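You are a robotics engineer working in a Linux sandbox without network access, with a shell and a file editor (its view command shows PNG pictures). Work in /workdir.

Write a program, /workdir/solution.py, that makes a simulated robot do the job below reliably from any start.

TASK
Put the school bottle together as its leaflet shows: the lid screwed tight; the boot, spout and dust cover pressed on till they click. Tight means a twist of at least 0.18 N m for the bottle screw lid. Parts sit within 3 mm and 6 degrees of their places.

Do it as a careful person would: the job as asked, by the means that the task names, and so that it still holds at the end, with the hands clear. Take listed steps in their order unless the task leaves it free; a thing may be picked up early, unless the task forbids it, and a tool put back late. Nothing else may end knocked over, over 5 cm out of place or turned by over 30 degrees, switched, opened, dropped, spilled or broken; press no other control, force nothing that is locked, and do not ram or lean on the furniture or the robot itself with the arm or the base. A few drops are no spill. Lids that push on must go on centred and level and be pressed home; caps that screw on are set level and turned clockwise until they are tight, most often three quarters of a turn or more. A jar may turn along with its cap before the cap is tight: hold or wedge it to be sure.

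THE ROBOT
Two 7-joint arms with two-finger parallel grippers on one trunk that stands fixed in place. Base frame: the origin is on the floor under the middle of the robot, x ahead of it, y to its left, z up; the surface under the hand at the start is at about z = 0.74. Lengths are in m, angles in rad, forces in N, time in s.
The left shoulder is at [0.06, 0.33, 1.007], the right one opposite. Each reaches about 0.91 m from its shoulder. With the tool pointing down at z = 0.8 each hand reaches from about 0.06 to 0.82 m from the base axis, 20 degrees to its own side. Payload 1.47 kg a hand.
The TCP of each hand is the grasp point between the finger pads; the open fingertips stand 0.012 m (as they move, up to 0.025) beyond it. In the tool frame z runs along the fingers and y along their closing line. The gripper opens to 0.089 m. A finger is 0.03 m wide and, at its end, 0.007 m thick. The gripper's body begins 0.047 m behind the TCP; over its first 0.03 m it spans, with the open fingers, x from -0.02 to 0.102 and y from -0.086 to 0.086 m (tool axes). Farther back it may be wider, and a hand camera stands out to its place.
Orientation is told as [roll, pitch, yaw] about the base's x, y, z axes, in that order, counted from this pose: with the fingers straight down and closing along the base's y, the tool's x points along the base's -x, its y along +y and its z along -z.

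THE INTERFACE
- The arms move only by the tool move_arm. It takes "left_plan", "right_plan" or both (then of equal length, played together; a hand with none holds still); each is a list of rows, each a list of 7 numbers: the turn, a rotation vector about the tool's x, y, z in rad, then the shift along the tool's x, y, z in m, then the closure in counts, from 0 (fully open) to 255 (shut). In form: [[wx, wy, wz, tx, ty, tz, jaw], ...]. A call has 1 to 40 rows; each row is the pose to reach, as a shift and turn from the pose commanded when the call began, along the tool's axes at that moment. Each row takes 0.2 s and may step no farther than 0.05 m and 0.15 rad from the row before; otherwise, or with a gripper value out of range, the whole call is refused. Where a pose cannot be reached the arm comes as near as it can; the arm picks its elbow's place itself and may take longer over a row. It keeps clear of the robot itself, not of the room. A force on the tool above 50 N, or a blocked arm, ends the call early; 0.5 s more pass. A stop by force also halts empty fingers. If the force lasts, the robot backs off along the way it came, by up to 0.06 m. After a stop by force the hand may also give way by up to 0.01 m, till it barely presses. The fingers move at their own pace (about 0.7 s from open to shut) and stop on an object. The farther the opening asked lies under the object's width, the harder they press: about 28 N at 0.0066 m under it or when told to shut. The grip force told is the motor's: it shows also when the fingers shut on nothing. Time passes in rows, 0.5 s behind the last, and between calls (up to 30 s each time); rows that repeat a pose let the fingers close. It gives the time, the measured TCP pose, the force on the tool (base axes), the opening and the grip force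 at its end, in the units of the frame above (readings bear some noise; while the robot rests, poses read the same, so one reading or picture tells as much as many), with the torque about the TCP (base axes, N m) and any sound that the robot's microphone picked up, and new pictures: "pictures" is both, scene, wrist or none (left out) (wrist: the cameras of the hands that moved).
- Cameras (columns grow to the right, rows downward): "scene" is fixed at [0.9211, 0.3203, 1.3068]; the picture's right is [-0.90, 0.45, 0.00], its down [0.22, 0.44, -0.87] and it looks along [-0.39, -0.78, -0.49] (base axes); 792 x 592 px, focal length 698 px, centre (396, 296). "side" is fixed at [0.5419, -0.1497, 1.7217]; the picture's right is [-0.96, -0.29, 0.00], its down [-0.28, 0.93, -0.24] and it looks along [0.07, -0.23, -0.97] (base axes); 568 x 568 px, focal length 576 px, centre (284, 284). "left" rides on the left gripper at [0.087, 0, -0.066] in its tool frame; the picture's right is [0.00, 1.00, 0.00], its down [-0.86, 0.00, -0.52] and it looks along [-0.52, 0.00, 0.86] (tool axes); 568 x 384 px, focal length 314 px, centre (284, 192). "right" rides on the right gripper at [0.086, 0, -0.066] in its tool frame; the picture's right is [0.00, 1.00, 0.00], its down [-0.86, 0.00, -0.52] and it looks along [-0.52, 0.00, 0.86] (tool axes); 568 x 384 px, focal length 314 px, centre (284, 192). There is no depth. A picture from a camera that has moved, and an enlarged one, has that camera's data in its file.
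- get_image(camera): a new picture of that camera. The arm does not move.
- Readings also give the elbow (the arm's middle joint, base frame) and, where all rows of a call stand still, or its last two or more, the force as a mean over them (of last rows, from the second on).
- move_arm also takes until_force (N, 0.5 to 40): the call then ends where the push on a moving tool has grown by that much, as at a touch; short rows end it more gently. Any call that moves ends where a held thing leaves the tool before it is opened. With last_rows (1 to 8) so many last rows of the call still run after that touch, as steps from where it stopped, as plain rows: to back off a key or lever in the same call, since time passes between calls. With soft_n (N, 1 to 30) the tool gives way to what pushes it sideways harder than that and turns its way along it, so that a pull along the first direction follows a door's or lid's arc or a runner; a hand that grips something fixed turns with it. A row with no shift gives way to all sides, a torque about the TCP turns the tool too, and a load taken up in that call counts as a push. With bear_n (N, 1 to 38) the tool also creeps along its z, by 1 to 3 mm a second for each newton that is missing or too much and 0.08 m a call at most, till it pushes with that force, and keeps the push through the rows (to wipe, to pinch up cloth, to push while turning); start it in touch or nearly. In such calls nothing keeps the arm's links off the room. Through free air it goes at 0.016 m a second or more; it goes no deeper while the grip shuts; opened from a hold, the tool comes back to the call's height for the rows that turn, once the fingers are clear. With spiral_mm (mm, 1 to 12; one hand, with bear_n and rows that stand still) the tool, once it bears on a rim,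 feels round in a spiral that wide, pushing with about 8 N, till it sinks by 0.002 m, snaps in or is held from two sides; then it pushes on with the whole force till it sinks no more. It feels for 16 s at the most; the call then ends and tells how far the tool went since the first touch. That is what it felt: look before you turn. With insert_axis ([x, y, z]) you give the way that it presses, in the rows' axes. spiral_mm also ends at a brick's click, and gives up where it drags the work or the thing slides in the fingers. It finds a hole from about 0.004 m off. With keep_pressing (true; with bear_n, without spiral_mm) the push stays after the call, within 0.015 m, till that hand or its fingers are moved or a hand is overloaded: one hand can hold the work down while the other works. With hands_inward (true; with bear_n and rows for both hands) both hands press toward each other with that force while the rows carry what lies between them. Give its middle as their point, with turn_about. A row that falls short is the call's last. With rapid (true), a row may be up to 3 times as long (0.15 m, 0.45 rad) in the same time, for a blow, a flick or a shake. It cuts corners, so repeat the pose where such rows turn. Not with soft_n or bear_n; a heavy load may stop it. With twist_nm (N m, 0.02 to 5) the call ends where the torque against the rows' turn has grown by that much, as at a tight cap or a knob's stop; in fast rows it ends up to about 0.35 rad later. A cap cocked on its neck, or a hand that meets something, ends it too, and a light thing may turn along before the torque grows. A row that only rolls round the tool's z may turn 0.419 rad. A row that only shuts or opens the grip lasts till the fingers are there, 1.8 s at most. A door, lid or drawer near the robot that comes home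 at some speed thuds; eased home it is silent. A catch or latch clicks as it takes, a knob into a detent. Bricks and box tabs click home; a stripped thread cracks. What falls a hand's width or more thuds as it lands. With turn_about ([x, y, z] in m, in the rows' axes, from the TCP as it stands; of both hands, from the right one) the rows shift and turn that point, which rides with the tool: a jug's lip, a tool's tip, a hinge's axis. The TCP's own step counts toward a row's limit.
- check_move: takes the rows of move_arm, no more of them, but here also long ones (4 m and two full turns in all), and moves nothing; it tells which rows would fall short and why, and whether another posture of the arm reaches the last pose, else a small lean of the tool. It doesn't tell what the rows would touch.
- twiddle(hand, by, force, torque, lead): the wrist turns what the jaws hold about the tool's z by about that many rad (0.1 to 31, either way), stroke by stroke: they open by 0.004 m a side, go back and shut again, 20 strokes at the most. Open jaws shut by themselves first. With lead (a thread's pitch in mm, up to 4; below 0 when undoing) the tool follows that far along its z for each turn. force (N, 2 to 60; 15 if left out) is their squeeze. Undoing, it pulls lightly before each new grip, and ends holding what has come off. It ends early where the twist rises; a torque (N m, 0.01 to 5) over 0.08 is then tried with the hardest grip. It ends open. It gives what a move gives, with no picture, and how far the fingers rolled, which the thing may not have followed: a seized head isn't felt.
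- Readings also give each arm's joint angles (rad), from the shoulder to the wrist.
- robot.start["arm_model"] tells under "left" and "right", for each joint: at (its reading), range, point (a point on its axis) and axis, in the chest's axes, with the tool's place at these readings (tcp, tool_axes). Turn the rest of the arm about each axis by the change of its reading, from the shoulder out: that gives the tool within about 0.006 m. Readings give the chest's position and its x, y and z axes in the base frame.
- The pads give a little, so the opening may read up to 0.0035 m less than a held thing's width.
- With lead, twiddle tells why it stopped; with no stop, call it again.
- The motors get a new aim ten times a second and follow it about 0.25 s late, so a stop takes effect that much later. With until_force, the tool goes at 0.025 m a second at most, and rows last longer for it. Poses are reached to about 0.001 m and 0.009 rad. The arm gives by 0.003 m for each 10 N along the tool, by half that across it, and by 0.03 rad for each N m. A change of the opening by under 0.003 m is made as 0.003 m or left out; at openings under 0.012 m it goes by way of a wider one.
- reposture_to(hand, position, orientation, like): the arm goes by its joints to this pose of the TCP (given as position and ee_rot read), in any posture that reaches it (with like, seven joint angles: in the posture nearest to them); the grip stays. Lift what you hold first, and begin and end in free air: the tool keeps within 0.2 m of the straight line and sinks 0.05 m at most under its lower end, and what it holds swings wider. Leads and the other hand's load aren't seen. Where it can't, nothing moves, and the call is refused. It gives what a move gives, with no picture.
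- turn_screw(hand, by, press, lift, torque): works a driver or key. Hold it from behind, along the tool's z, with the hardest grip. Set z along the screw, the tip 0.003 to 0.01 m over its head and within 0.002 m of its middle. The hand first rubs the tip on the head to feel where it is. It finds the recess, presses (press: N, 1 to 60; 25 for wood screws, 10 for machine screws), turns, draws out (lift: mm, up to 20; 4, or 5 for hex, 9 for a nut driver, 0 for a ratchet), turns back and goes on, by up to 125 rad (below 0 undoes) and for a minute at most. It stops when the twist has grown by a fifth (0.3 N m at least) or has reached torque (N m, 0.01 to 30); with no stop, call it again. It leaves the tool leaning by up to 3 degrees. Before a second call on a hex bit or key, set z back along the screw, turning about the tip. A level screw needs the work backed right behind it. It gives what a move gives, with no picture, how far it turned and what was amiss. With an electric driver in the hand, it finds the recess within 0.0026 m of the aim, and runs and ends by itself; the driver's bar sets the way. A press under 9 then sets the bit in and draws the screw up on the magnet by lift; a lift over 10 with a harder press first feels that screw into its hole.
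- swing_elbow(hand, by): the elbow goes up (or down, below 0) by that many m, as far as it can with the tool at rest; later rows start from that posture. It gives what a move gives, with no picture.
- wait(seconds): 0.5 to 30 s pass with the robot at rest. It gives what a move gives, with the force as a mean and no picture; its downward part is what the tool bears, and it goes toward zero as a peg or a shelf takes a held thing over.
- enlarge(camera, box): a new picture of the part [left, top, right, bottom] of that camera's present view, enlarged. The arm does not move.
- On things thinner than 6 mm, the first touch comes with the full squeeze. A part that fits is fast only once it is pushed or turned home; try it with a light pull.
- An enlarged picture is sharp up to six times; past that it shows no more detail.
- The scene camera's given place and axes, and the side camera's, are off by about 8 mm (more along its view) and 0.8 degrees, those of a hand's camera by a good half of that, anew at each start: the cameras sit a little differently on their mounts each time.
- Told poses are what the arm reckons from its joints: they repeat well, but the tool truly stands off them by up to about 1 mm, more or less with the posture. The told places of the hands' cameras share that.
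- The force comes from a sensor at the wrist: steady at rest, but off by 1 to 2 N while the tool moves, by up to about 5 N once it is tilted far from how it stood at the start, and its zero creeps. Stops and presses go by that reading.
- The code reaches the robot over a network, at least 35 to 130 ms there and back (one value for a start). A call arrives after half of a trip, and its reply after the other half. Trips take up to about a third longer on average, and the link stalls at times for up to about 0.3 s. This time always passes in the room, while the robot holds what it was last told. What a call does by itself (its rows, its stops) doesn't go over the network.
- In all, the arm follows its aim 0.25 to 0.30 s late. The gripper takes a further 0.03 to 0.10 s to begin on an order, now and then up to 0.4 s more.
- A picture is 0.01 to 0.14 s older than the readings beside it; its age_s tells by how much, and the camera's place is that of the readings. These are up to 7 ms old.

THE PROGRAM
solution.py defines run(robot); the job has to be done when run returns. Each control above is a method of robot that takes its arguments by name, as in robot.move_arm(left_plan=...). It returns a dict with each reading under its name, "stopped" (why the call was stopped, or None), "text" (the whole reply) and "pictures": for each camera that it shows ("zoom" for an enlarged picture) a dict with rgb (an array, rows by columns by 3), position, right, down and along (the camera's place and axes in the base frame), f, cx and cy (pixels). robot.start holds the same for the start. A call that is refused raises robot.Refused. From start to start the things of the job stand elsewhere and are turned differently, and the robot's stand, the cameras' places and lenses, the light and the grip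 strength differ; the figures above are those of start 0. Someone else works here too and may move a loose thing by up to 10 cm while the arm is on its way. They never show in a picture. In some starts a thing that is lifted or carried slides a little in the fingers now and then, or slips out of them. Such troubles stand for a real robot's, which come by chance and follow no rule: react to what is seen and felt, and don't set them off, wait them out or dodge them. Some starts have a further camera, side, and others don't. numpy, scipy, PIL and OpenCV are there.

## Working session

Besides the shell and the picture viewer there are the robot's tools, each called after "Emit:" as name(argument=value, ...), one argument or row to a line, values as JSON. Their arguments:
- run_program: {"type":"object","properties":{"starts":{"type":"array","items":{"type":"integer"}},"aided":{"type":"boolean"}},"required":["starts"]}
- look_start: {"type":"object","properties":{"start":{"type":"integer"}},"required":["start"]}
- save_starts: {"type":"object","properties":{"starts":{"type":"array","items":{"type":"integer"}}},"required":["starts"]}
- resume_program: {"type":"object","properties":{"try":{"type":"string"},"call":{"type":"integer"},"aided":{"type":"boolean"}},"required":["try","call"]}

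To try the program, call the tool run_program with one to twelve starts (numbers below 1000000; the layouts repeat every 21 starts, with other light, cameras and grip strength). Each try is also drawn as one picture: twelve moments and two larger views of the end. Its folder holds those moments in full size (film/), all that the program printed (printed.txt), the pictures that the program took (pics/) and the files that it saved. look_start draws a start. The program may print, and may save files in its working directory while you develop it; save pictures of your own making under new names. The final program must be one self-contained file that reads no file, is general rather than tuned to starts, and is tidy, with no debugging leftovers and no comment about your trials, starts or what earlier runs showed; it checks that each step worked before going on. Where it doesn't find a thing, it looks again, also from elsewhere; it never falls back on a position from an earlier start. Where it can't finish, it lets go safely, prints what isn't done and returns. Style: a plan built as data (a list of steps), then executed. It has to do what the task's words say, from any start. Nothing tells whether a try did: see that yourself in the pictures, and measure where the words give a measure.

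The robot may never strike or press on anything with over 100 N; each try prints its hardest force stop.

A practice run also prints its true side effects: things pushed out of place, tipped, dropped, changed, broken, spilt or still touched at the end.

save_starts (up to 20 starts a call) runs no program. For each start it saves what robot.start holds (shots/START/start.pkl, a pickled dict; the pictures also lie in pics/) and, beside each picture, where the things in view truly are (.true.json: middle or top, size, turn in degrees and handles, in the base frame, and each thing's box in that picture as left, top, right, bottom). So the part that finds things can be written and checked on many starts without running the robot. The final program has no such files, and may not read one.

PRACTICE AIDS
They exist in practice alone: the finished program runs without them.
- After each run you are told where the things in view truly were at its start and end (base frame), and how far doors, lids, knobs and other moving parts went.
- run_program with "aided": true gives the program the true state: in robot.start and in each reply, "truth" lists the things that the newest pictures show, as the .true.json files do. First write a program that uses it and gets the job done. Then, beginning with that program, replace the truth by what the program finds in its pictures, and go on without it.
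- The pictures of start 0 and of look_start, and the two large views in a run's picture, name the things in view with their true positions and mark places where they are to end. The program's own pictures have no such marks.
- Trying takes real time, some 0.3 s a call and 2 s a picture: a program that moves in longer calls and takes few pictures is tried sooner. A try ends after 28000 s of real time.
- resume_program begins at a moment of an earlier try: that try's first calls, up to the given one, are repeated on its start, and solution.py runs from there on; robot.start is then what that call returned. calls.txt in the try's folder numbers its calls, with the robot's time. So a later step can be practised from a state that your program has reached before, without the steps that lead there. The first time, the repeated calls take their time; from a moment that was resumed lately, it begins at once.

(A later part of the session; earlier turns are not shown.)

```bash
cd /workdir; ls; ls dev runs; cat dev/base.py; cat dev/kin.py
```

```text
dev
pics
runs
shots
solution.py
start0
dev:
base.py
dims.py
geo0.py
kin.py
m0.png
m1.png
m2.png
m3.png
p.sh
sum.py
x1.py
x2.py
x3.py
x4.py
x5.py

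runs:
002_start4
003_start4
004_start4
007_start4
008_start4
009_start4
010_start4
011_start4
import numpy as np, pickle
from scipy.spatial.transform import Rotation as Rot
np.set_printoptions(precision=4,suppress=True,linewidth=160)
DOWN=np.diag([-1.,1.,-1.])
def tool(yaw,tilt=0.,az=None):
    az=yaw if az is None else az
    return Rot.from_rotvec(tilt*np.array([np.sin(az),-np.cos(az),0])).as_matrix()@Rot.from_euler('z',yaw).as_matrix()@DOWN
def counts(w): return float(np.clip(255*(1-w/0.0889),0,255))
class Arm:
    def __init__(s,robot,side):
        s.robot,s.side=robot,side; s.jaw=0; s.read(robot.start)
    def read(s,r):
        s.r=r; s.p=np.array(r[s.side+'_position']); s.R=Rot.from_euler('xyz',r[s.side+'_ee_rot']).as_matrix()@DOWN
        s.w=r[s.side+'_gripper_width']; s.F=np.array(r[s.side+'_wrist_force']); s.M=np.array(r[s.side+'_moment']); s.q=np.array(r[s.side+'_joint angles'])
        return r
    def rows(s,rows,**k):
        return s.read(s.robot.move_arm(**{s.side+'_plan':[[float(v) for v in r] for r in rows]},**k))
    def go(s,p=None,R=None,jaw=None,step=0.03,turn=0.14,hold=0,**k):
        if jaw is not None: s.jaw=jaw
        p=s.p if p is None else np.array(p); R=s.R if R is None else R
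        t=s.R.T@(p-s.p); w=Rot.from_matrix(s.R.T@R).as_rotvec()
        n=max(1,int(np.ceil(max(np.linalg.norm(t)/step,np.linalg.norm(w)/turn))))
        return s.rows([[*(w*min(i,n)/n),*(t*min(i,n)/n),s.jaw] for i in range(1,n+1+hold)],**k)
    def grip(s,jaw):
        s.jaw=jaw; return s.rows([[0,0,0,0,0,0,jaw]])
    def show(s,tag=''):
        print(tag,'t',s.r['time_s'],'p',s.p,'rot',s.r[s.side+'_ee_rot'],'w',s.w,'gf',s.r[s.side+'_gripper_force'],'F',s.F,'M',s.M,'stop',s.r['stopped'],[l for l in s.r['text'].split('\n') if not l.startswith(("left_","right_","chest","time_s","right joints","left joints","stopped"))])
def zoom(robot,pic,cam,p,rad):
    d=np.array(p)-pic['position']; z=d@pic['along']; u=pic['cx']+pic['f']*(d@pic['right'])/z; v=pic['cy']+pic['f']*(d@pic['down'])/z
    H,W=pic['rgb'].shape[:2]; h=pic['f']*rad/z; w=h*W/H
    return robot.enlarge(camera=cam,box=[int(max(0,u-w)),int(max(0,v-h)),int(min(W,u+w)),int(min(H,v+h))])['pictures']['zoom']
import numpy as np, pickle
from scipy.spatial.transform import Rotation as Rot
from scipy.optimize import least_squares
st=pickle.load(open('shots/0/start.pkl','rb'))
def fk(side,q):
    m=st['arm_model'][side]
    R=np.eye(3);t=np.zeros(3);pts=[]
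    for i in range(7):
        a=np.array(m['axis'][i]);p=np.array(m['point'][i])
        pts.append(R@p+t+[0,0,1.0068])
        r=Rot.from_rotvec(a*(q[i]-m['at'][i])).as_matrix()
        t=R@(p-r@p)+t;R=R@r
    return R@np.array(m['tcp'])+t+[0,0,1.0068],R@np.array(m['tool_axes']).T,pts
def tool(yaw,tilt):
    return Rot.from_euler('z',yaw).as_matrix()@Rot.from_euler('y',-tilt).as_matrix()@np.diag([-1,1,-1.])
def ik(side,p,R,q0=None):
    m=st['arm_model'][side];rg=np.array(m['range'])
    q0=np.array(m['at']) if q0 is None else q0
    def f(q):
        a,b,_=fk(side,q)
        return np.r_[a-p,0.2*Rot.from_matrix(b@R.T).as_rotvec(),1e-4*(q-q0)]
    r=least_squares(f,q0,bounds=(rg[:,0],rg[:,1]))
    return r.x,np.linalg.norm(r.fun[:6])
if __name__=='__main__':
    np.set_printoptions(precision=2,suppress=True)
    for s in range(0,20,3):
        x=pickle.load(open(f'shots/{s}/start.pkl','rb'))
        print(s,x['right_joint angles'],x['left_joint angles'],x['chest position'],x['pictures']['right']['f'],x['pictures']['right']['position']-np.array(x['right_position']))
    for p in ([.45,-.4,.76],[.6,-.3,.76],[.6,-.3,1.0],[.65,-.55,.76],[.75,-.3,.76]):
        for yaw in (-1.57,0,1.57):
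            q,e=ik('right',np.array(p),tool(yaw,0));print(p,yaw,q,round(e,4))
    for p in ([.6,-.25,.8],[.55,-.3,.8],[.62,-.33,.8]):
        for tl in (1.2,):
            q,e=ik('left',np.array(p),tool(-.82,tl));print('L',p,q,round(e,4))
            q,e=ik('left',np.array(p),tool(-.82,tl)@np.diag([-1,-1,1.]),np.array([.8,.5,0,1.5,0,0,0]));print('Lflip',p,q,round(e,4))
```

```bash
cd /workdir; cat dev/geo0.py; cat dev/dims.py; cat dev/x5.py; cat dev/p.sh
```

```text
import numpy as np, cv2
from scipy.spatial.transform import Rotation as Rot
from scipy.ndimage import map_coordinates, gaussian_filter
def hits(P,o,d):
    a,b=P[:-1],P[1:]
    nr,nz=(b-a)[:,1],-(b-a)[:,0]
    e=nr*a[:,0]+nz*(a[:,1]-o[2])
    dx,dy,dz=d[:,:1],d[:,1:2],d[:,2:]
    A=nr**2*(dx**2+dy**2)-(nz*dz)**2; B=nr**2*(o[0]*dx+o[1]*dy)+e*nz*dz; C=nr**2*(o[0]**2+o[1]**2)-e**2
    best=np.full(len(d),np.inf); flat=np.abs(nr)<1e-9
    with np.errstate(all='ignore'):
        root=np.sqrt(B*B-A*C)
        for sg in (-1,1):
            t=np.where(flat,(a[:,1]-o[2])/dz,(-B+sg*root)/A)
            s=np.where(flat,(np.hypot(o[0]+t*dx,o[1]+t*dy)-a[:,0])/-nz,(o[2]+t*dz-a[:,1])/nr)
            best=np.minimum(best,np.where((s>=0)&(s<=1)&(t>0),t,np.inf).min(1))
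    return best
def cands(P,o,step):
    out=[]
    for k in range(len(P)-1):
        r,z=P[k]
        if r>0:
            n=max(12,int(2*np.pi*r/step)); out+= [(k,0,f,0) for f in np.arange(n)*2*np.pi/n]
        dr,dz=P[k+1]-P[k]
        if abs(dz)>1e-9:
            c=(dz*r-dr*(z-o[2]))/(dz*np.hypot(o[0],o[1]))
            if abs(c)<1:
                n=int(np.hypot(dr,dz)/step)
                for sg in(-1,1): out+=[(k,(i+.5)/n,np.arctan2(o[1],o[0])+sg*np.arccos(c),1) for i in range(n)]
    return np.array(out)
def pts(P,c):
    k=c[:,0].astype(int); v=P[k]+c[:,1:2]*(P[k+1]-P[k]); cs,sn=np.cos(c[:,2]),np.sin(c[:,2]); dv=P[k+1]-P[k]
    return np.c_[v[:,0]*cs,v[:,0]*sn,v[:,1]],np.where(c[:,3:]>0,np.c_[dv[:,0]*cs,dv[:,0]*sn,dv[:,1]],np.c_[-sn,cs,0*cs])
def sil(P,o,step=0.0012,crease=()):
    c=cands(P,o,step); X,T=pts(P,c); d=X-o; N=np.cross(d,T); N/=np.linalg.norm(N,axis=1)[:,None]
    h1,h2=hits(P,o,d+2e-5*N),hits(P,o,d-2e-5*N)
    ok=np.isinf(h1)!=np.isinf(h2)
    N*=np.where(np.isinf(h1),1,-1)[:,None]
    ok|=np.isin(c[:,0],crease)&(c[:,3]==0)&(np.maximum(h1,h2)>0.998)
    return c[ok],X[ok],N[ok]
def proj(pic,cal,X):
    Rc=np.array([pic['right'],pic['down'],pic['along']]).T
    q=((X-pic['position'])@Rc-cal[:3])@Rot.from_rotvec(cal[3:6]).as_matrix()
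    return np.c_[pic['cx']+pic['f']*q[:,0]/q[:,2],pic['cy']+pic['f']*q[:,1]/q[:,2]]-0.5
def eye(pic,cal): return pic['position']+np.array([pic['right'],pic['down'],pic['along']]).T@cal[:3]
def edges(img,u,n,L):
    t=np.arange(-L-2,L+2.01,0.5); xy=u[:,None]+n[:,None]*t[None,:,None]
    v=np.stack([map_coordinates(img[...,c],[xy[...,1],xy[...,0]],order=1,mode='nearest') for c in range(3)],-1)
    g=np.linalg.norm(v[:,2:]-v[:,:-2],axis=2); t=t[1:-1]
    k=np.clip((g*np.exp(-0.5*(t/L)**2)).argmax(1),2,len(t)-3); i=np.arange(len(u))
    w=np.stack([g[i,k+j] for j in range(-2,3)],1); w2=w-w.min(1)[:,None]+1e-6
    return t[k]+0.5*(w2@np.arange(-2,3))/w2.sum(1),g[i,k]
import sys,pickle,json; sys.path.insert(0,'dev')
from geo0 import *
from PIL import Image
from scipy.optimize import least_squares
np.set_printoptions(precision=2,suppress=True,linewidth=200)
PR={'bottle boot':([(0,0),(29.5,0),(31,1.5),(31,29.5),(30.5,30),(28.4,30),(27.4,29),(27.4,3),(0,3)],[5,7]),
'grip band':([(26.5,0),(29,0),(29.5,.5),(29.5,21.5),(29,22),(25.5,22),(25.5,1),(26.5,0)],[5]),
'carry loop':([(20,0),(23.7,0),(24.5,.8),(24.5,7.2),(23.7,8),(20,8),(19.2,7.2),(19.2,.8),(20,0)],[]),
'bottle screw lid':([(0,0),(23.5,0),(24,.5),(24,16),(23,17),(15,17),(15,21),(14,22),(8,22),(8,28.5),(7,29.5),(5,29.5),(5,15),(0,15)],[11,10,6]),
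'drinking spout':([(0,0),(11.8,0),(11.8,11),(7.5,14.5),(7.5,22),(6.5,23.5),(3,23.5),(3,10),(0,10)],[6]),
'dust cover':([(0,0),(18.7,0),(18.7,29),(16.5,33),(0,33)],[3]),
'fruit basket insert':([(0,0),(12.5,0),(14,1.5),(14,59),(18.4,59),(18.4,62),(11.5,62),(11.5,2),(0,2)],[6]),
'school bottle':([(0,0),(25,0),(27,2),(27,70),(25,71),(25,121),(21,126),(17,126),(17,135),(18.7,136),(18.7,146),(17.7,147),(15.5,147),(15.5,120),(0,120)],[12])}
P={k:np.array(v[0])/1e3 for k,v in PR.items()}; P0={k:v.copy() for k,v in P.items()}
obs=[]
for x in pickle.load(open('runs/003_start4/x1.pkl','rb')): obs.append(dict(name=x['name'],pic=x['zoom'],cam=0,pose=x['name'])); 
pos={}
for x in pickle.load(open('runs/003_start4/x1.pkl','rb')):
    pos[x['name']]=np.r_[x['c'][:2],.74,0,0]
pos['carry loop'][:2]+=0.012*np.array([np.cos(.61),np.sin(.61)])
for i,n in enumerate(['school bottle','fruit basket insert','bottle boot','grip band','bottle screw lid','carry loop','dust cover','drinking spout','school bottle']):
    f='runs/002_start4/pics/%03d_zoom'%(5+i); p={k:np.array(v) for k,v in json.load(open(f+'.json')).items()}; p['rgb']=np.array(Image.open(f+'.png').convert('RGB'))
    obs.append(dict(name=n,pic=p,cam=1,pose=n))
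for o in obs: o['img']=gaussian_filter(o['pic']['rgb'].astype(float),(.8,.8,0))
cal=np.zeros((2,6)); names=list(P)
def prep(o):
    c,X,N=sil(P[o['name']],eye(o['pic'],cal[o['cam']])-pos[o['pose']][:3],crease=PR[o['name']][1]); X=X+pos[o['pose']][:3]
    u=proj(o['pic'],cal[o['cam']],X); n=proj(o['pic'],cal[o['cam']],X+1e-4*N)-u; n/=np.linalg.norm(n,axis=1)[:,None]
    return c,u,n
for o in obs:
    c,u,n=prep(o); G=[np.gradient(o['img'],axis=a) for a in (1,0)]; best=(0,0,0)
    H,W=o['img'].shape[:2]
    for dx in range(-100,101,2):
        for dy in range(-100,101,2):
            xi=np.clip((u[::3,0]+dx).astype(int),0,W-1); yi=np.clip((u[::3,1]+dy).astype(int),0,H-1)
            s=np.minimum(np.linalg.norm(G[0][yi,xi]*n[::3,:1]+G[1][yi,xi]*n[::3,1:],axis=1),12).mean()
            if s>best[0]: best=(s,dx,dy)
    o['sh']=np.array(best[1:]); print(o['name'],best)
for it,L in enumerate([8,10,8,6,5,4,3,3,2]):
    for o in obs:
        c,u,n=prep(o); u=u+(o['sh'] if it==0 else 0); t,g=edges(o['img'],u,n,L); ok=g>6
        o['m']=(c[ok],(u+n*t[:,None])[ok],n[ok])
    free=it>=2
    def unpack(x):
        cl=x[:12].reshape(2,6); ps={k:np.r_[x[12+2*i:14+2*i],.74] for i,k in enumerate(names)}; PP={}; j=28
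        for k in names:
            if free: PP[k]=np.where(P0[k]==0,0,x[j:j+P[k].size].reshape(-1,2)); j+=P[k].size
            else: PP[k]=P[k]
        return cl,ps,PP
    def f(x):
        cl,ps,PP=unpack(x); r=[]
        for o in obs:
            c,m,n=o['m']; X=pts(PP[o['name']],c)[0]+ps[o['pose']]
            r.append(((proj(o['pic'],cl[o['cam']],X)-m)*n).sum(1))
        f.r=list(r); r.append(cl[:,:3].ravel()*30); r.append(cl[:,3:].ravel()*10)
        if free:
            for k in names:
                d=PP[k]-P0[k]; r.append(d.ravel()*200); dd=np.diff(d,axis=0); z=np.abs(np.diff(P0[k],axis=0))<1e-9
                r.append((dd*np.where(z,1e5,400)).ravel())
        return np.concatenate(r)
    x0=np.r_[cal.ravel(),np.concatenate([pos[k][:2] for k in names]),np.concatenate([P[k].ravel() for k in names]) if free else []]
    s=least_squares(f,x0,loss='soft_l1' if it<4 else 'cauchy',f_scale=1.,x_scale=1e-3,max_nfev=12); f(s.x)
    cal,ps,P=unpack(s.x)
    for k in names:
        pos[k][:3]=ps[k]
        for i in range(len(P[k])-1):
            if P0[k][i,1]==P0[k][i+1,1]: P[k][i+1,1]=P[k][i,1]
    print(it,cal*1e3,np.array([np.median(abs(r)) for r in f.r]))
for k in names: print(k,pos[k][:2]*1e3,(P[k]*1e3).round(2).tolist())
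W=Image.new('RGB',(568*4,384*4))
for i,o in enumerate(obs[1:24:3]+obs[25:]):
    c,u,n=prep(o); im=o['pic']['rgb'].copy()
    for p in u: cv2.circle(im,(int(round(p[0]*16)),int(round(p[1]*16))),16,(255,0,0),-1,cv2.LINE_AA,4)
    if o['cam']: im=im[104:488,112:680]
    W.paste(Image.fromarray(im),(568*(i%4),384*(i//4)))
W.save('dev/m0.png')
def ext(w): return 0.012+np.sqrt(0.055**2-(0.035465-(0.0889-w)/2)**2)-0.042039
def show(A,tag):
    print('%-14s t %.1f'%(tag,A.r['time_s']),A.p,np.array(A.r['right_ee_rot']),'w',A.w,A.r['right_gripper_force'],'F',A.F,'M',A.M,(A.r['stopped'] or '')[:90],[l[:200] for l in A.r['text'].split('\n') if not l.startswith(("left_","right_","chest","time_s","right joints","left joints","stopped"))])
def truth(robot,names):
    r=robot.get_image(camera='side')
    for t in r['truth']:
        if t['name'] in names: print('      ',t['name'],t['centre'],t['yaw'],t['tilt'],t['foot_top_z'])
def run(robot):
    A=Arm(robot,'right'); n='bottle screw lid'; B=np.array([.643,-.390])
    def fine(p,R):
        for k in range(4):
            A.go(p,R,hold=1)
            if np.linalg.norm(A.p-p)<0.00035: break
    A.jaw=counts(0.065)
    A.go(A.p,tool(3.)); R=tool(5.8); A.go(A.p,R); fine(np.r_[B,.9105],R); A.grip(255); show(A,'grip')
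    f=8; d=0.05
    for k in range(30):
        A.rows([[0,0,d*i,0,0,0,255] for i in range(1,6)],bear_n=f,twist_nm=0.5); show(A,'turn %d'%f)
        if abs(A.M[2])>0.06: f=min(f+4,33); d=0.02; truth(robot,[n,'school bottle'])
        if abs(A.M[2])>0.45 or 'crack' in A.r['text'] or A.q[6]>2.9: break
    for k in range(10):
        A.rows([[0,0,-0.015*i,0,0,0,255] for i in range(1,3)],bear_n=30); show(A,'back')
    truth(robot,[n,'school bottle'])
    A.grip(counts(0.06)); show(A,'open'); A.go(A.p+[0,0,0.08]); truth(robot,[n,'bottle boot'])
#!/bin/bash
d=$(ls -d runs/* | tail -1); sed -e "s/stopped in row/row/; s/(right hand): //; s/the force on the tool changed by.* the  /UF /; s/'stops so far[^']*'//; s/  */ /g" $d/printed.txt | cut -c1-${1:-300}
```

View /workdir/start0/pics/000_scene.png

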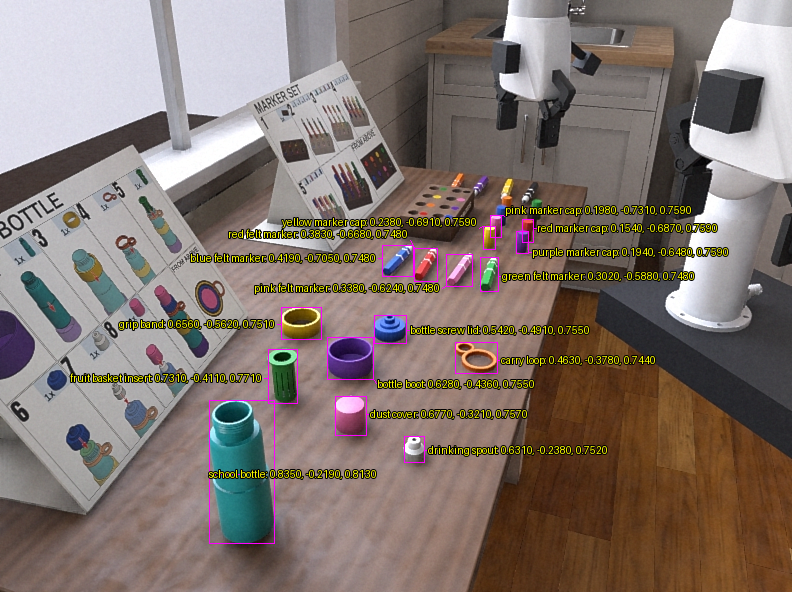

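View /workdir/start0/pics/000_side.png

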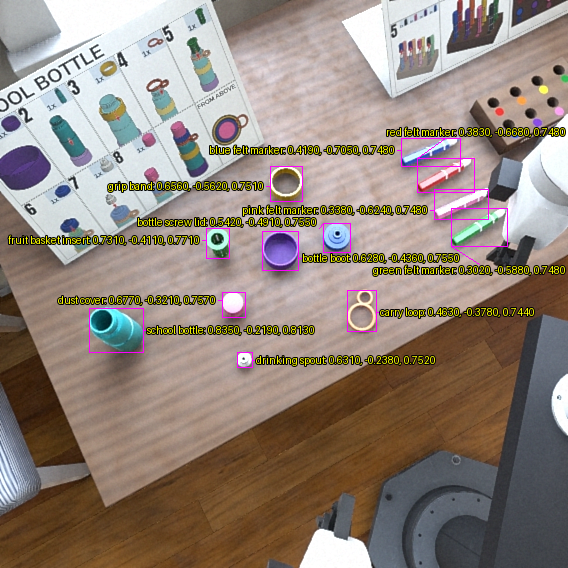

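```bash
cd /workdir; cat > dev/lay.py <<'E'
import json,glob,pickle,numpy as np
import cv2
from PIL import Image
N={'school bottle':(.027,(0,150,150)),'bottle boot':(.031,(120,0,200)),'grip band':(.0293,(200,200,0)),'carry loop':(.0245,(255,128,0)),'fruit basket insert':(.0184,(0,160,0)),'bottle screw lid':(.024,(0,0,255)),'drinking spout':(.012,(120,120,120)),'dust cover':(.0187,(255,100,180))}
W=Image.new('RGB',(400*5,400*4),'white')
for s in range(20):
    T={}
    for s2 in (s,s+21,s+42):
        for f in glob.glob(f'shots/{s2}/pics/*.true.json'):
            j=json.load(open(f)); j=j if isinstance(j,list) else j.get('things',j)
            for t in j: T.setdefault(t['name'],t)
    im=np.full((400,400,3),255,np.uint8)
    P=lambda x,y:(int((0.0-y)*500),int((1.0-x)*500))
    for k,t in T.items():
        c=t['centre']
        if k in N: cv2.circle(im,P(*c[:2]),int(N[k][0]*500),N[k][1],-1)
        else:
            a=np.radians(t['yaw']); u=np.array([np.cos(a),np.sin(a)])*t['size'][0]/2; v=np.array([-np.sin(a),np.cos(a)])*t['size'][1]/2
            cv2.polylines(im,[np.array([P(*(np.array(c[:2])+i*u+j*v)) for i,j in((1,1),(1,-1),(-1,-1),(-1,1))])],True,(0,0,0))
    cv2.line(im,P(0.7,0.01),P(0,-0.69),(0,0,0))
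    cv2.circle(im,P(.06,-.33),int(.68*500),(200,200,200)); cv2.circle(im,P(.06,.33),int(.85*500),(250,200,200))
    cv2.putText(im,str(s),(5,20),0,.7,(0,0,0)); cv2.rectangle(im,(0,0),(399,399),(0,0,0))
    W.paste(Image.fromarray(im),(400*(s%5),400*(s//5)))
    if s==0: print([(k,t['centre'],t['size'],t['yaw']) for k,t in T.items()])
W.save('dev/m0.png')
E
python dev/lay.py; python -c "
import pickle;s=pickle.load(open('shots/0/start.pkl','rb'));print(s['arm_model']);print(s['text'][:1500])"
```

```text
[('bottle boot', [0.628, -0.436, 0.755], [0.062, 0.062, 0.03], -120.0), ('grip band', [0.656, -0.562, 0.751], [0.059, 0.059, 0.022], -36.0), ('carry loop', [0.463, -0.378, 0.744], [0.073, 0.049, 0.008], -85.0), ('fruit basket insert', [0.731, -0.411, 0.771], [0.037, 0.037, 0.062], -61.0), ('school bottle', [0.835, -0.219, 0.813], [0.054, 0.054, 0.147], -171.0), ('bottle screw lid', [0.542, -0.491, 0.755], [0.048, 0.048, 0.03], -123.0), ('drinking spout', [0.631, -0.238, 0.752], [0.024, 0.024, 0.024], -135.0), ('dust cover', [0.677, -0.321, 0.757], [0.038, 0.037, 0.033], -164.0), ('green felt marker', [0.302, -0.588, 0.748], [0.018, 0.016, 0.119], -41.0), ('pink felt marker', [0.338, -0.624, 0.748], [0.018, 0.016, 0.119], -48.0), ('red felt marker', [0.383, -0.668, 0.748], [0.018, 0.016, 0.119], -43.0), ('purple marker cap', [0.194, -0.648, 0.759], [0.021, 0.02, 0.038], -45.0), ('yellow marker cap', [0.238, -0.691, 0.759], [0.021, 0.02, 0.038], -45.0), ('blue felt marker', [0.419, -0.705, 0.748], [0.018, 0.016, 0.119], -49.0), ('red marker cap', [0.154, -0.687, 0.759], [0.021, 0.02, 0.038], -45.0), ('pink marker cap', [0.198, -0.731, 0.759], [0.021, 0.02, 0.038], -45.0)]
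{'left': {'at': [0.5154, 0.2138, 0.2419, 1.44967, -0.05114, 1.4844, -2.38447], 'range': [[-3.05433, 3.05433], [-2.02458, 2.05949], [-3.05433, 3.05433], [-0.05236, 3.15905], [-3.05433, 3.05433], [-1.65806, 3.10669], [-3.05433, 3.05433]], 'point': [[0.06, 0.33, 0.0], [0.06, 0.33, 0.0], [0.1141, 0.2994, 0.2863], [0.1512, 0.2639, 0.2755], [0.4069, 0.028, 0.3231], [0.4069, 0.028, 0.3231], [0.4622, -0.0242, 0.2261]], 'axis': [[0.0, 0.0, -1.0], [0.4929, 0.8701, 0.0], [-0.1846, 0.1045, -0.9772], [0.6823, 0.7293, -0.0508], [-0.7246, 0.6838, 0.0863], [0.6864, 0.7273, 0.0001], [-0.0001, 0.0, 1.0]], 'slides': [False, False, False, False, False, False, False], 'tcp': [0.4622, -0.0242, 0.0763], 'tool_axes': [[-1.0, -0.0006, -0.0001], [-0.0006, 1.0, 0.0], [0.0001, 0.0, -1.0]]}, 'right': {'at': [-1.04842, -0.6449, 0.43581, 2.36754, 0.26197, 1.37881, 2.39878], 'range': [[-3.05433, 3.05433], [-2.02458, 2.05949], [-3.05433, 3.05433], [-0.05236, 3.15905], [-3.05433, 3.05433], [-1.65806, 3.10669], [-3.05433, 3.05433]], 'point': [[0.06, -0.33, 0.0], [0.06, -0.33, 0.0], [-0.0279, -0.1774, 0.2341], [0.0103, -0.1993, 0.2628], [0.2819, -0.4216, 0.271], [0.2819, -0.4216, 0.271], [0.338, -0.473, 0.1741]], 'axis': [[0.0, 0.0, 1.0], [0.8666, 0.499, 0.0], [-0.3, 0.521, 0.7991], [0.6173, 0.7447, -0.2537], [0.7229, -0.6642, -0.1904], [0.6766, 0.7363, 0.0005], [0.0006, 0.0002, -1.0]], 'slides': [False, False, False, False, False, False, False], 'tcp': [0.338, -0.473, 0.0243], 'tool_axes': [[-1.0, 0.0003, -0.0006], [0.0003, 1.0, 0.0002], [0.0006, 0.0002, -1.0]]}}
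time_s: 0.0
left_position: [0.4623, -0.0241, 1.0834]
left_ee_rot: [0.0, 0.0, 0.002]
left_wrist_force: [0.0, 0.0, 0.0]
left_moment: [0.0, 0.0, 0.0]
left_gripper_width: 0.0888
left_gripper_force: 0.1
left_joint angles: [0.515, 0.213, 0.243, 1.45, -0.051, 1.484, -2.384]
left_elbow: [0.1508, 0.2641, 1.283]
right_position: [0.3383, -0.4729, 1.0313]
right_ee_rot: [0.0, 0.0, 0.0]
right_wrist_force: [0.0, 0.0, 0.0]
right_moment: [0.0, 0.0, 0.0]
right_gripper_width: 0.0888
right_gripper_force: 0.1
right_joint angles: [-1.049, -0.646, 0.436, 2.367, 0.262, 1.379, 2.398]
right_elbow: [0.0099, -0.1989, 1.2702]
chest position: [-0.0001, -0.0001, 1.0068]
chest axes: [[1.0, 0.0004, 0.0], [-0.0004, 1.0, 0.0], [0.0, 0.0, 1.0]]
```

View /workdir/dev/m0.png

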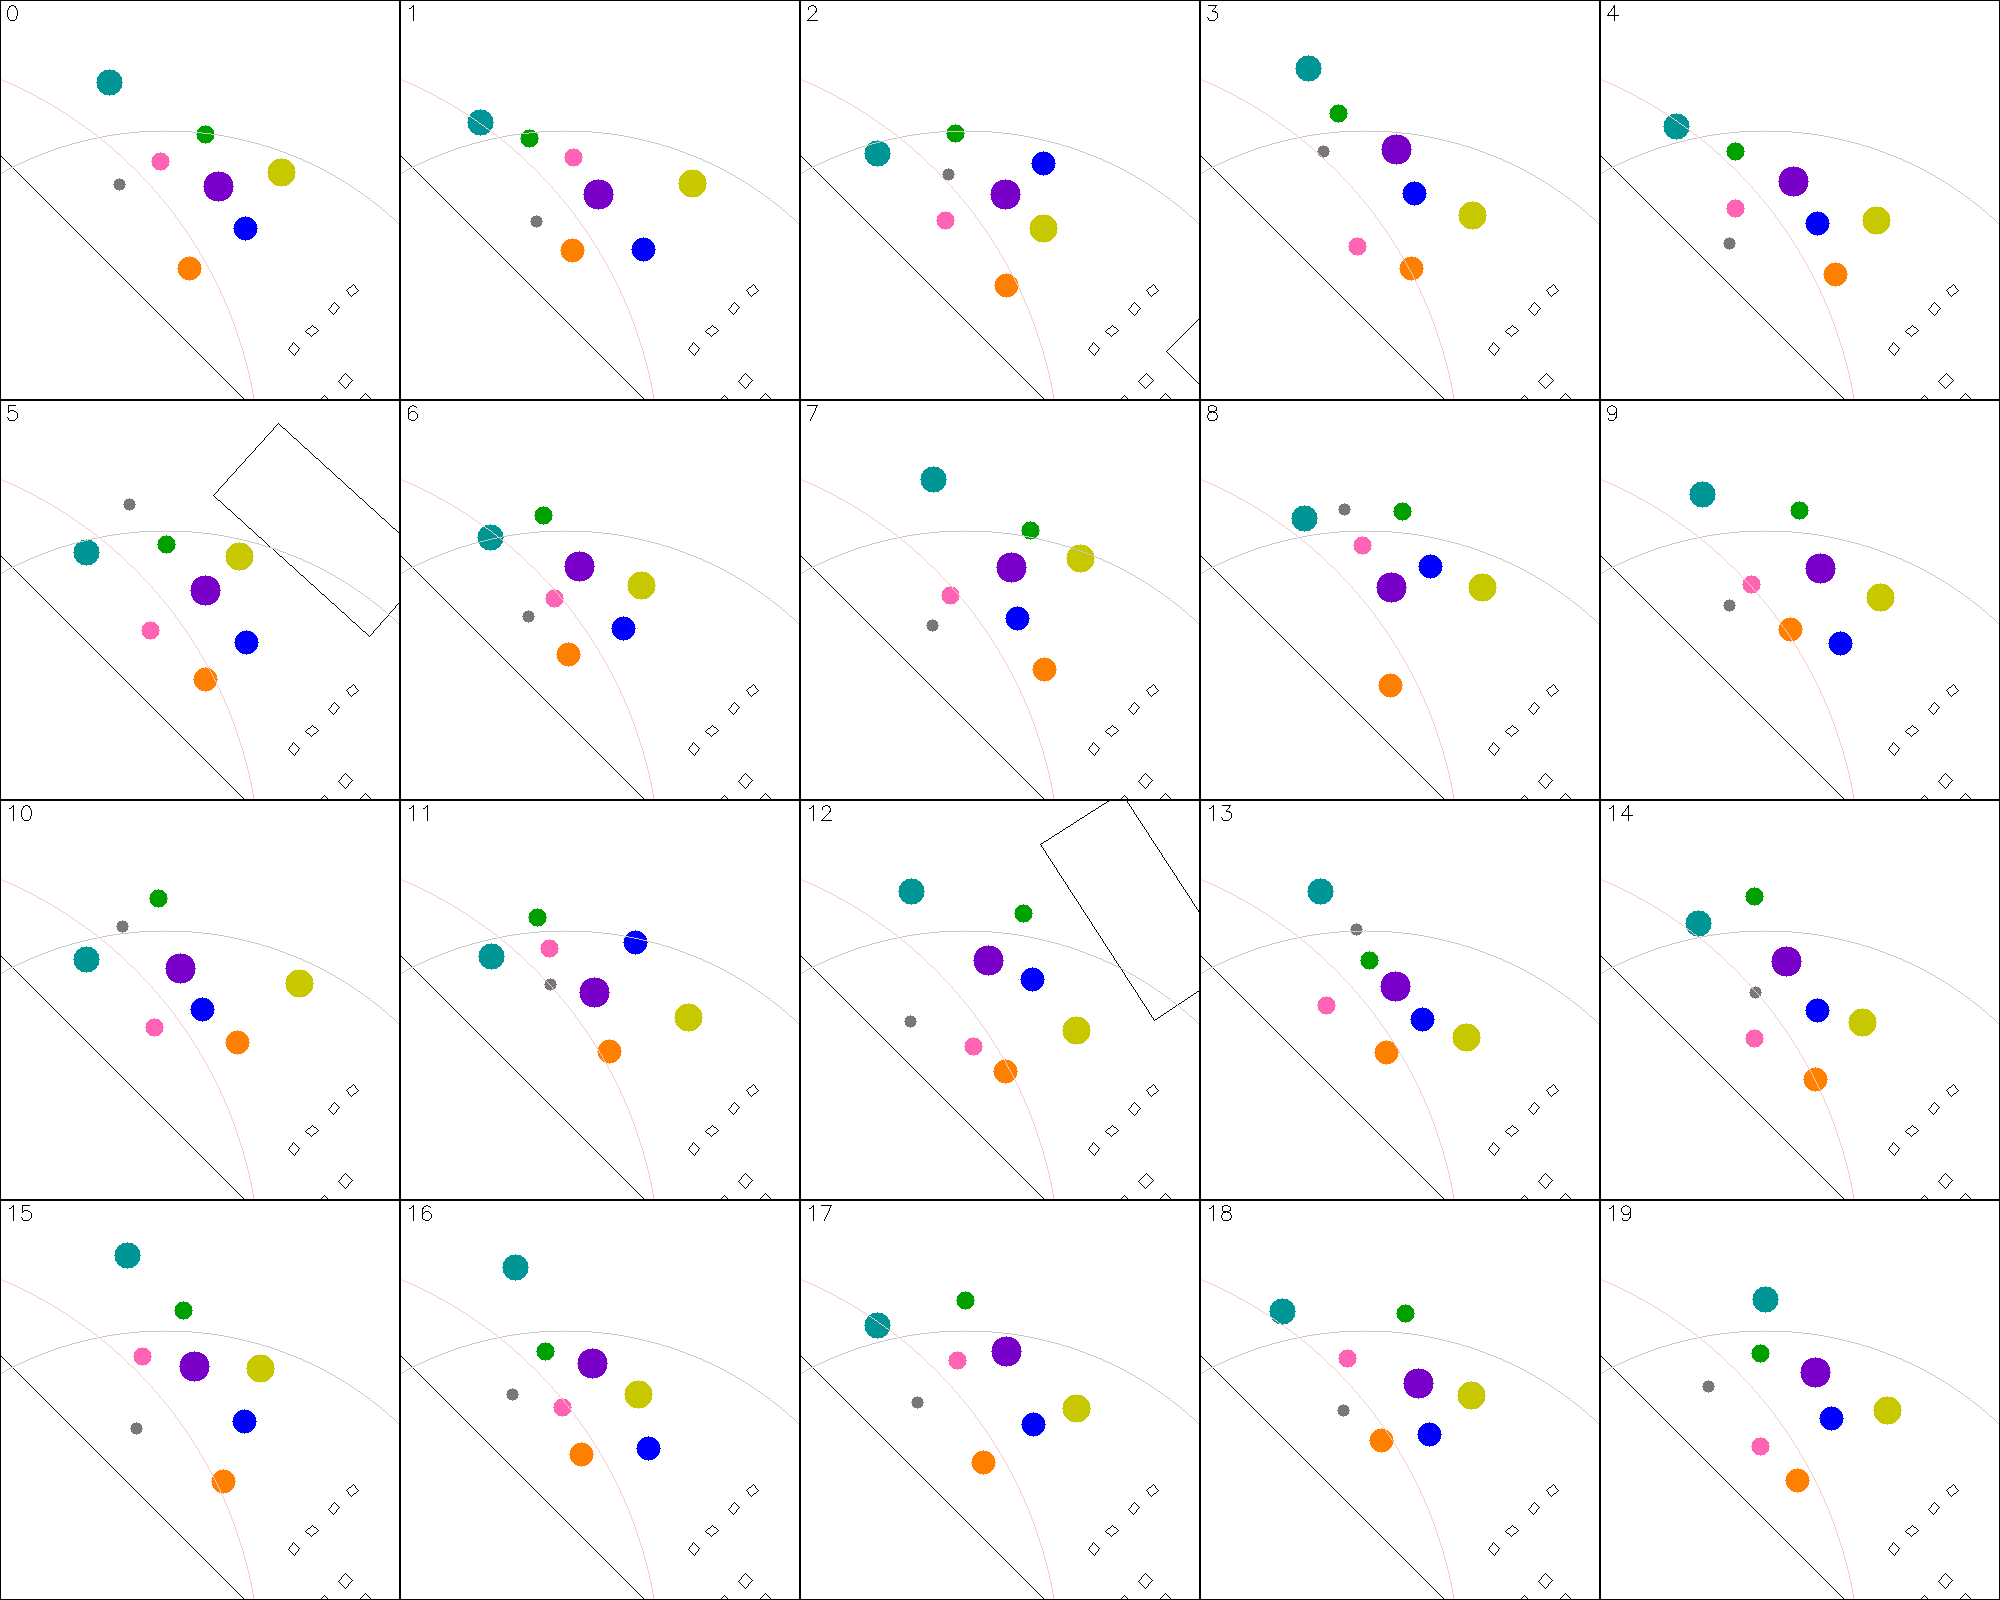

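```bash
cd /workdir; ls runs/002_start4/pics | head -40; cat dev/x3.py; cat dev/x4.py; ls pics | head
```

```text
000_left.json
000_left.png
000_right.json
000_right.png
000_scene.json
000_scene.png
000_side.json
000_side.png
001_zoom.json
001_zoom.png
002_zoom.json
002_zoom.png
003_zoom.json
003_zoom.png
004_zoom.json
004_zoom.png
005_zoom.json
005_zoom.png
006_zoom.json
006_zoom.png
007_zoom.json
007_zoom.png
008_zoom.json
008_zoom.png
009_zoom.json
009_zoom.png
010_zoom.json
010_zoom.png
011_zoom.json
011_zoom.png
012_zoom.json
012_zoom.png
013_zoom.json
013_zoom.png
def ext(w): return 0.012+np.sqrt(0.055**2-(0.035465-(0.0889-w)/2)**2)-0.042039
def show(A,tag):
    print('%-14s t %.1f'%(tag,A.r['time_s']),A.p,np.array(A.r['right_ee_rot']),'w',A.w,A.r['right_gripper_force'],'F',A.F,'M',A.M,(A.r['stopped'] or '')[:90],[l[:200] for l in A.r['text'].split('\n') if not l.startswith(("left_","right_","chest","time_s","right joints","left joints","stopped"))])
def truth(robot,names):
    r=robot.get_image(camera='side')
    for t in r['truth']:
        if t['name'] in names: print('      ',t['name'],t['centre'],t['yaw'],t['tilt'],t['foot_top_z'])
def run(robot):
    A=Arm(robot,'right')
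    P={'bottle boot':(637.8,-386.4),'grip band':(557.7,-552.6),'carry loop':(461.4,-464.7),'bottle screw lid':(552.2,-433.9),'drinking spout':(514.1,-258),'dust cover':(583.1,-270),'fruit basket insert':(697.5,-270.8),'school bottle':(746.7,-151.4)}
    B=np.array(P['bottle boot'])/1e3
    def fine(p,R):
        for k in range(4):
            A.go(p,R,hold=1)
            if np.linalg.norm(A.p-p)<0.00035: break
    for n,w,tip,seat in (('school bottle',.0374,.128,.744),('grip band',.059,.012,.8143),('carry loop',.049,.002,.870),('fruit basket insert',.037,.057,.8315),('bottle screw lid',.048,.004,.884),('drinking spout',.024,.003,.902),('dust cover',.037,.012,.897)):
        R=tool(0.61); c=np.array(P[n])/1e3; h=tip+ext(w); g=np.r_[c,.7405+h]
        A.go([A.p[0],A.p[1],0.97]); A.go([*c,0.97],R,jaw=counts(w+0.02)); fine(g,R); A.grip(255); show(A,n[:12])
        top=0.775 if n=='school bottle' else 0.93 if n in('dust cover',) else 0.92 if n=='drinking spout' else 0.897
        A.go([*c,top+h+0.03]); A.go([*B,top+h+0.03],R); fine(np.r_[B,top+h],R)
        robot.get_image(camera='right')
        A.go([*B,seat+h-0.003],step=0.003,until_force=3); show(A,'touch'); print('   bottom at %.4f'%(A.p[2]-h))
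        if n in('school bottle','drinking spout','dust cover'):
            for f in (6,12,18,24,30,36):
                A.rows([[0,0,0,0,0,0,255]]*8,bear_n=f); show(A,'bear %d'%f); print('   bottom at %.4f'%(A.p[2]-h))
        if n=='bottle screw lid':
            for k in range(12):
                A.rows([[0,0,0.1*i,0,0,0,255] for i in range(1,6)],bear_n=6,twist_nm=0.3); show(A,'turn'); 
                if k%3==2: truth(robot,[n,'school bottle'])
                if A.r['stopped'] or k==8: break
        robot.get_image(camera='right')
        A.grip(counts(w+0.012)); show(A,'open'); A.go(A.p+[0,0,0.08]); truth(robot,[n,'bottle boot'])
        if n=='bottle screw lid': A.go(A.p,tool(2.5))
def ext(w): return 0.012+np.sqrt(0.055**2-(0.035465-(0.0889-w)/2)**2)-0.042039
def show(A,tag):
    print('%-14s t %.1f'%(tag,A.r['time_s']),A.p,np.array(A.r['right_ee_rot']),'w',A.w,A.r['right_gripper_force'],'F',A.F,'M',A.M,(A.r['stopped'] or '')[:90],[l[:200] for l in A.r['text'].split('\n') if not l.startswith(("left_","right_","chest","time_s","right joints","left joints","stopped"))])
def truth(robot,names):
    r=robot.get_image(camera='side')
    for t in r['truth']:
        if t['name'] in names: print('      ',t['name'],t['centre'],t['yaw'],t['tilt'],t['foot_top_z'])
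def run(robot):
    A=Arm(robot,'right')
    P={'bottle boot':(637.8,-386.4),'grip band':(557.7,-552.6),'carry loop':(461.4,-464.7),'bottle screw lid':(552.2,-433.9),'drinking spout':(514.1,-258),'dust cover':(583.1,-270),'fruit basket insert':(697.5,-270.8),'school bottle':(746.7,-151.4)}
    B=np.array(P['bottle boot'])/1e3
    def fine(p,R):
        for k in range(4):
            A.go(p,R,hold=1)
            if np.linalg.norm(A.p-p)<0.00035: break
    L=Arm(robot,'left'); out=[]
    S=np.array([0.5,-0.33,1.0]); RL=tool(-0.6,1.025)
    al=RL@np.array([-0.52,0,0.855]); off=RL@np.array([0.087,0,-0.066])
    L.go(S-al*0.42-off,RL,hold=2)
    for yaw,j in ((0.97,0),(2.54,0),(2.54,130)):
        A.go(S-[0,0,0.1],tool(yaw),jaw=j,hold=3); pic=robot.get_image(camera='left')['pictures']['left']
        out.append(dict(p=A.p,R=A.R,pic=pic,zoom=zoom(robot,pic,'left',S,.17)))
    pickle.dump(out,open('hand.pkl','wb'))
    L.go([0.35,0.25,1.08],tool(0.5))
    for n,w,tip,seat in (('school bottle',.0374,.128,.744),('grip band',.059,.012,.8143),('carry loop',.049,.002,.870),('fruit basket insert',.037,.057,.8315),('bottle screw lid',.048,.004,.884)):
        R=tool(1.5 if n=='bottle screw lid' else 0.61); c=np.array(P[n])/1e3; h=tip+ext(w); g=np.r_[c,.7405+h]
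        A.go([A.p[0],A.p[1],0.97]); A.go([*c,0.97],R,jaw=counts(w+0.02)); fine(g,R); A.grip(255); show(A,n[:12])
        top=0.775 if n=='school bottle' else 0.93 if n in('dust cover',) else 0.92 if n=='drinking spout' else 0.897
        A.go([*(c-[.03,0]),max(top,0.8)+h+0.03]); show(A,'lift'); A.go([*B,max(top,0.8)+h+0.03],R)
        if n=='bottle screw lid': A.go(A.p,tool(3.)); R=tool(5.5); A.go(A.p,R)
        fine(np.r_[B,top+h],R)
        A.go([*B,seat+h-0.003],step=0.003,until_force=3); show(A,'touch'); print('   bottom at %.4f'%(A.p[2]-h))
        if n in('school bottle','drinking spout','dust cover'):
            for f in (10,16,22,28,34):
                d=A.R.T@np.r_[B-A.p[:2],0]
                A.rows([[0,0,0,d[0],d[1],0,255]]*8,bear_n=f); show(A,'bear %d'%f); print('   bottom at %.4f'%(A.p[2]-h))
                if 'snap' in A.r['text']: break
        if n=='bottle screw lid':
            truth(robot,[n,'school bottle'])
            for k in range(10):
                A.rows([[0,0,0.1*i,0,0,0,255] for i in range(1,6)],bear_n=10,twist_nm=0.3); show(A,'turn'); 
                truth(robot,[n,'school bottle'])
                if A.r['stopped']: break
        A.grip(counts(w+0.012)); show(A,'open'); A.go(A.p+[0,0,0.08]); truth(robot,[n,'bottle boot'])
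        B=np.array([t['centre'][:2] for t in robot.get_image(camera='side')['truth'] if t['name']=='bottle boot'][0])
```

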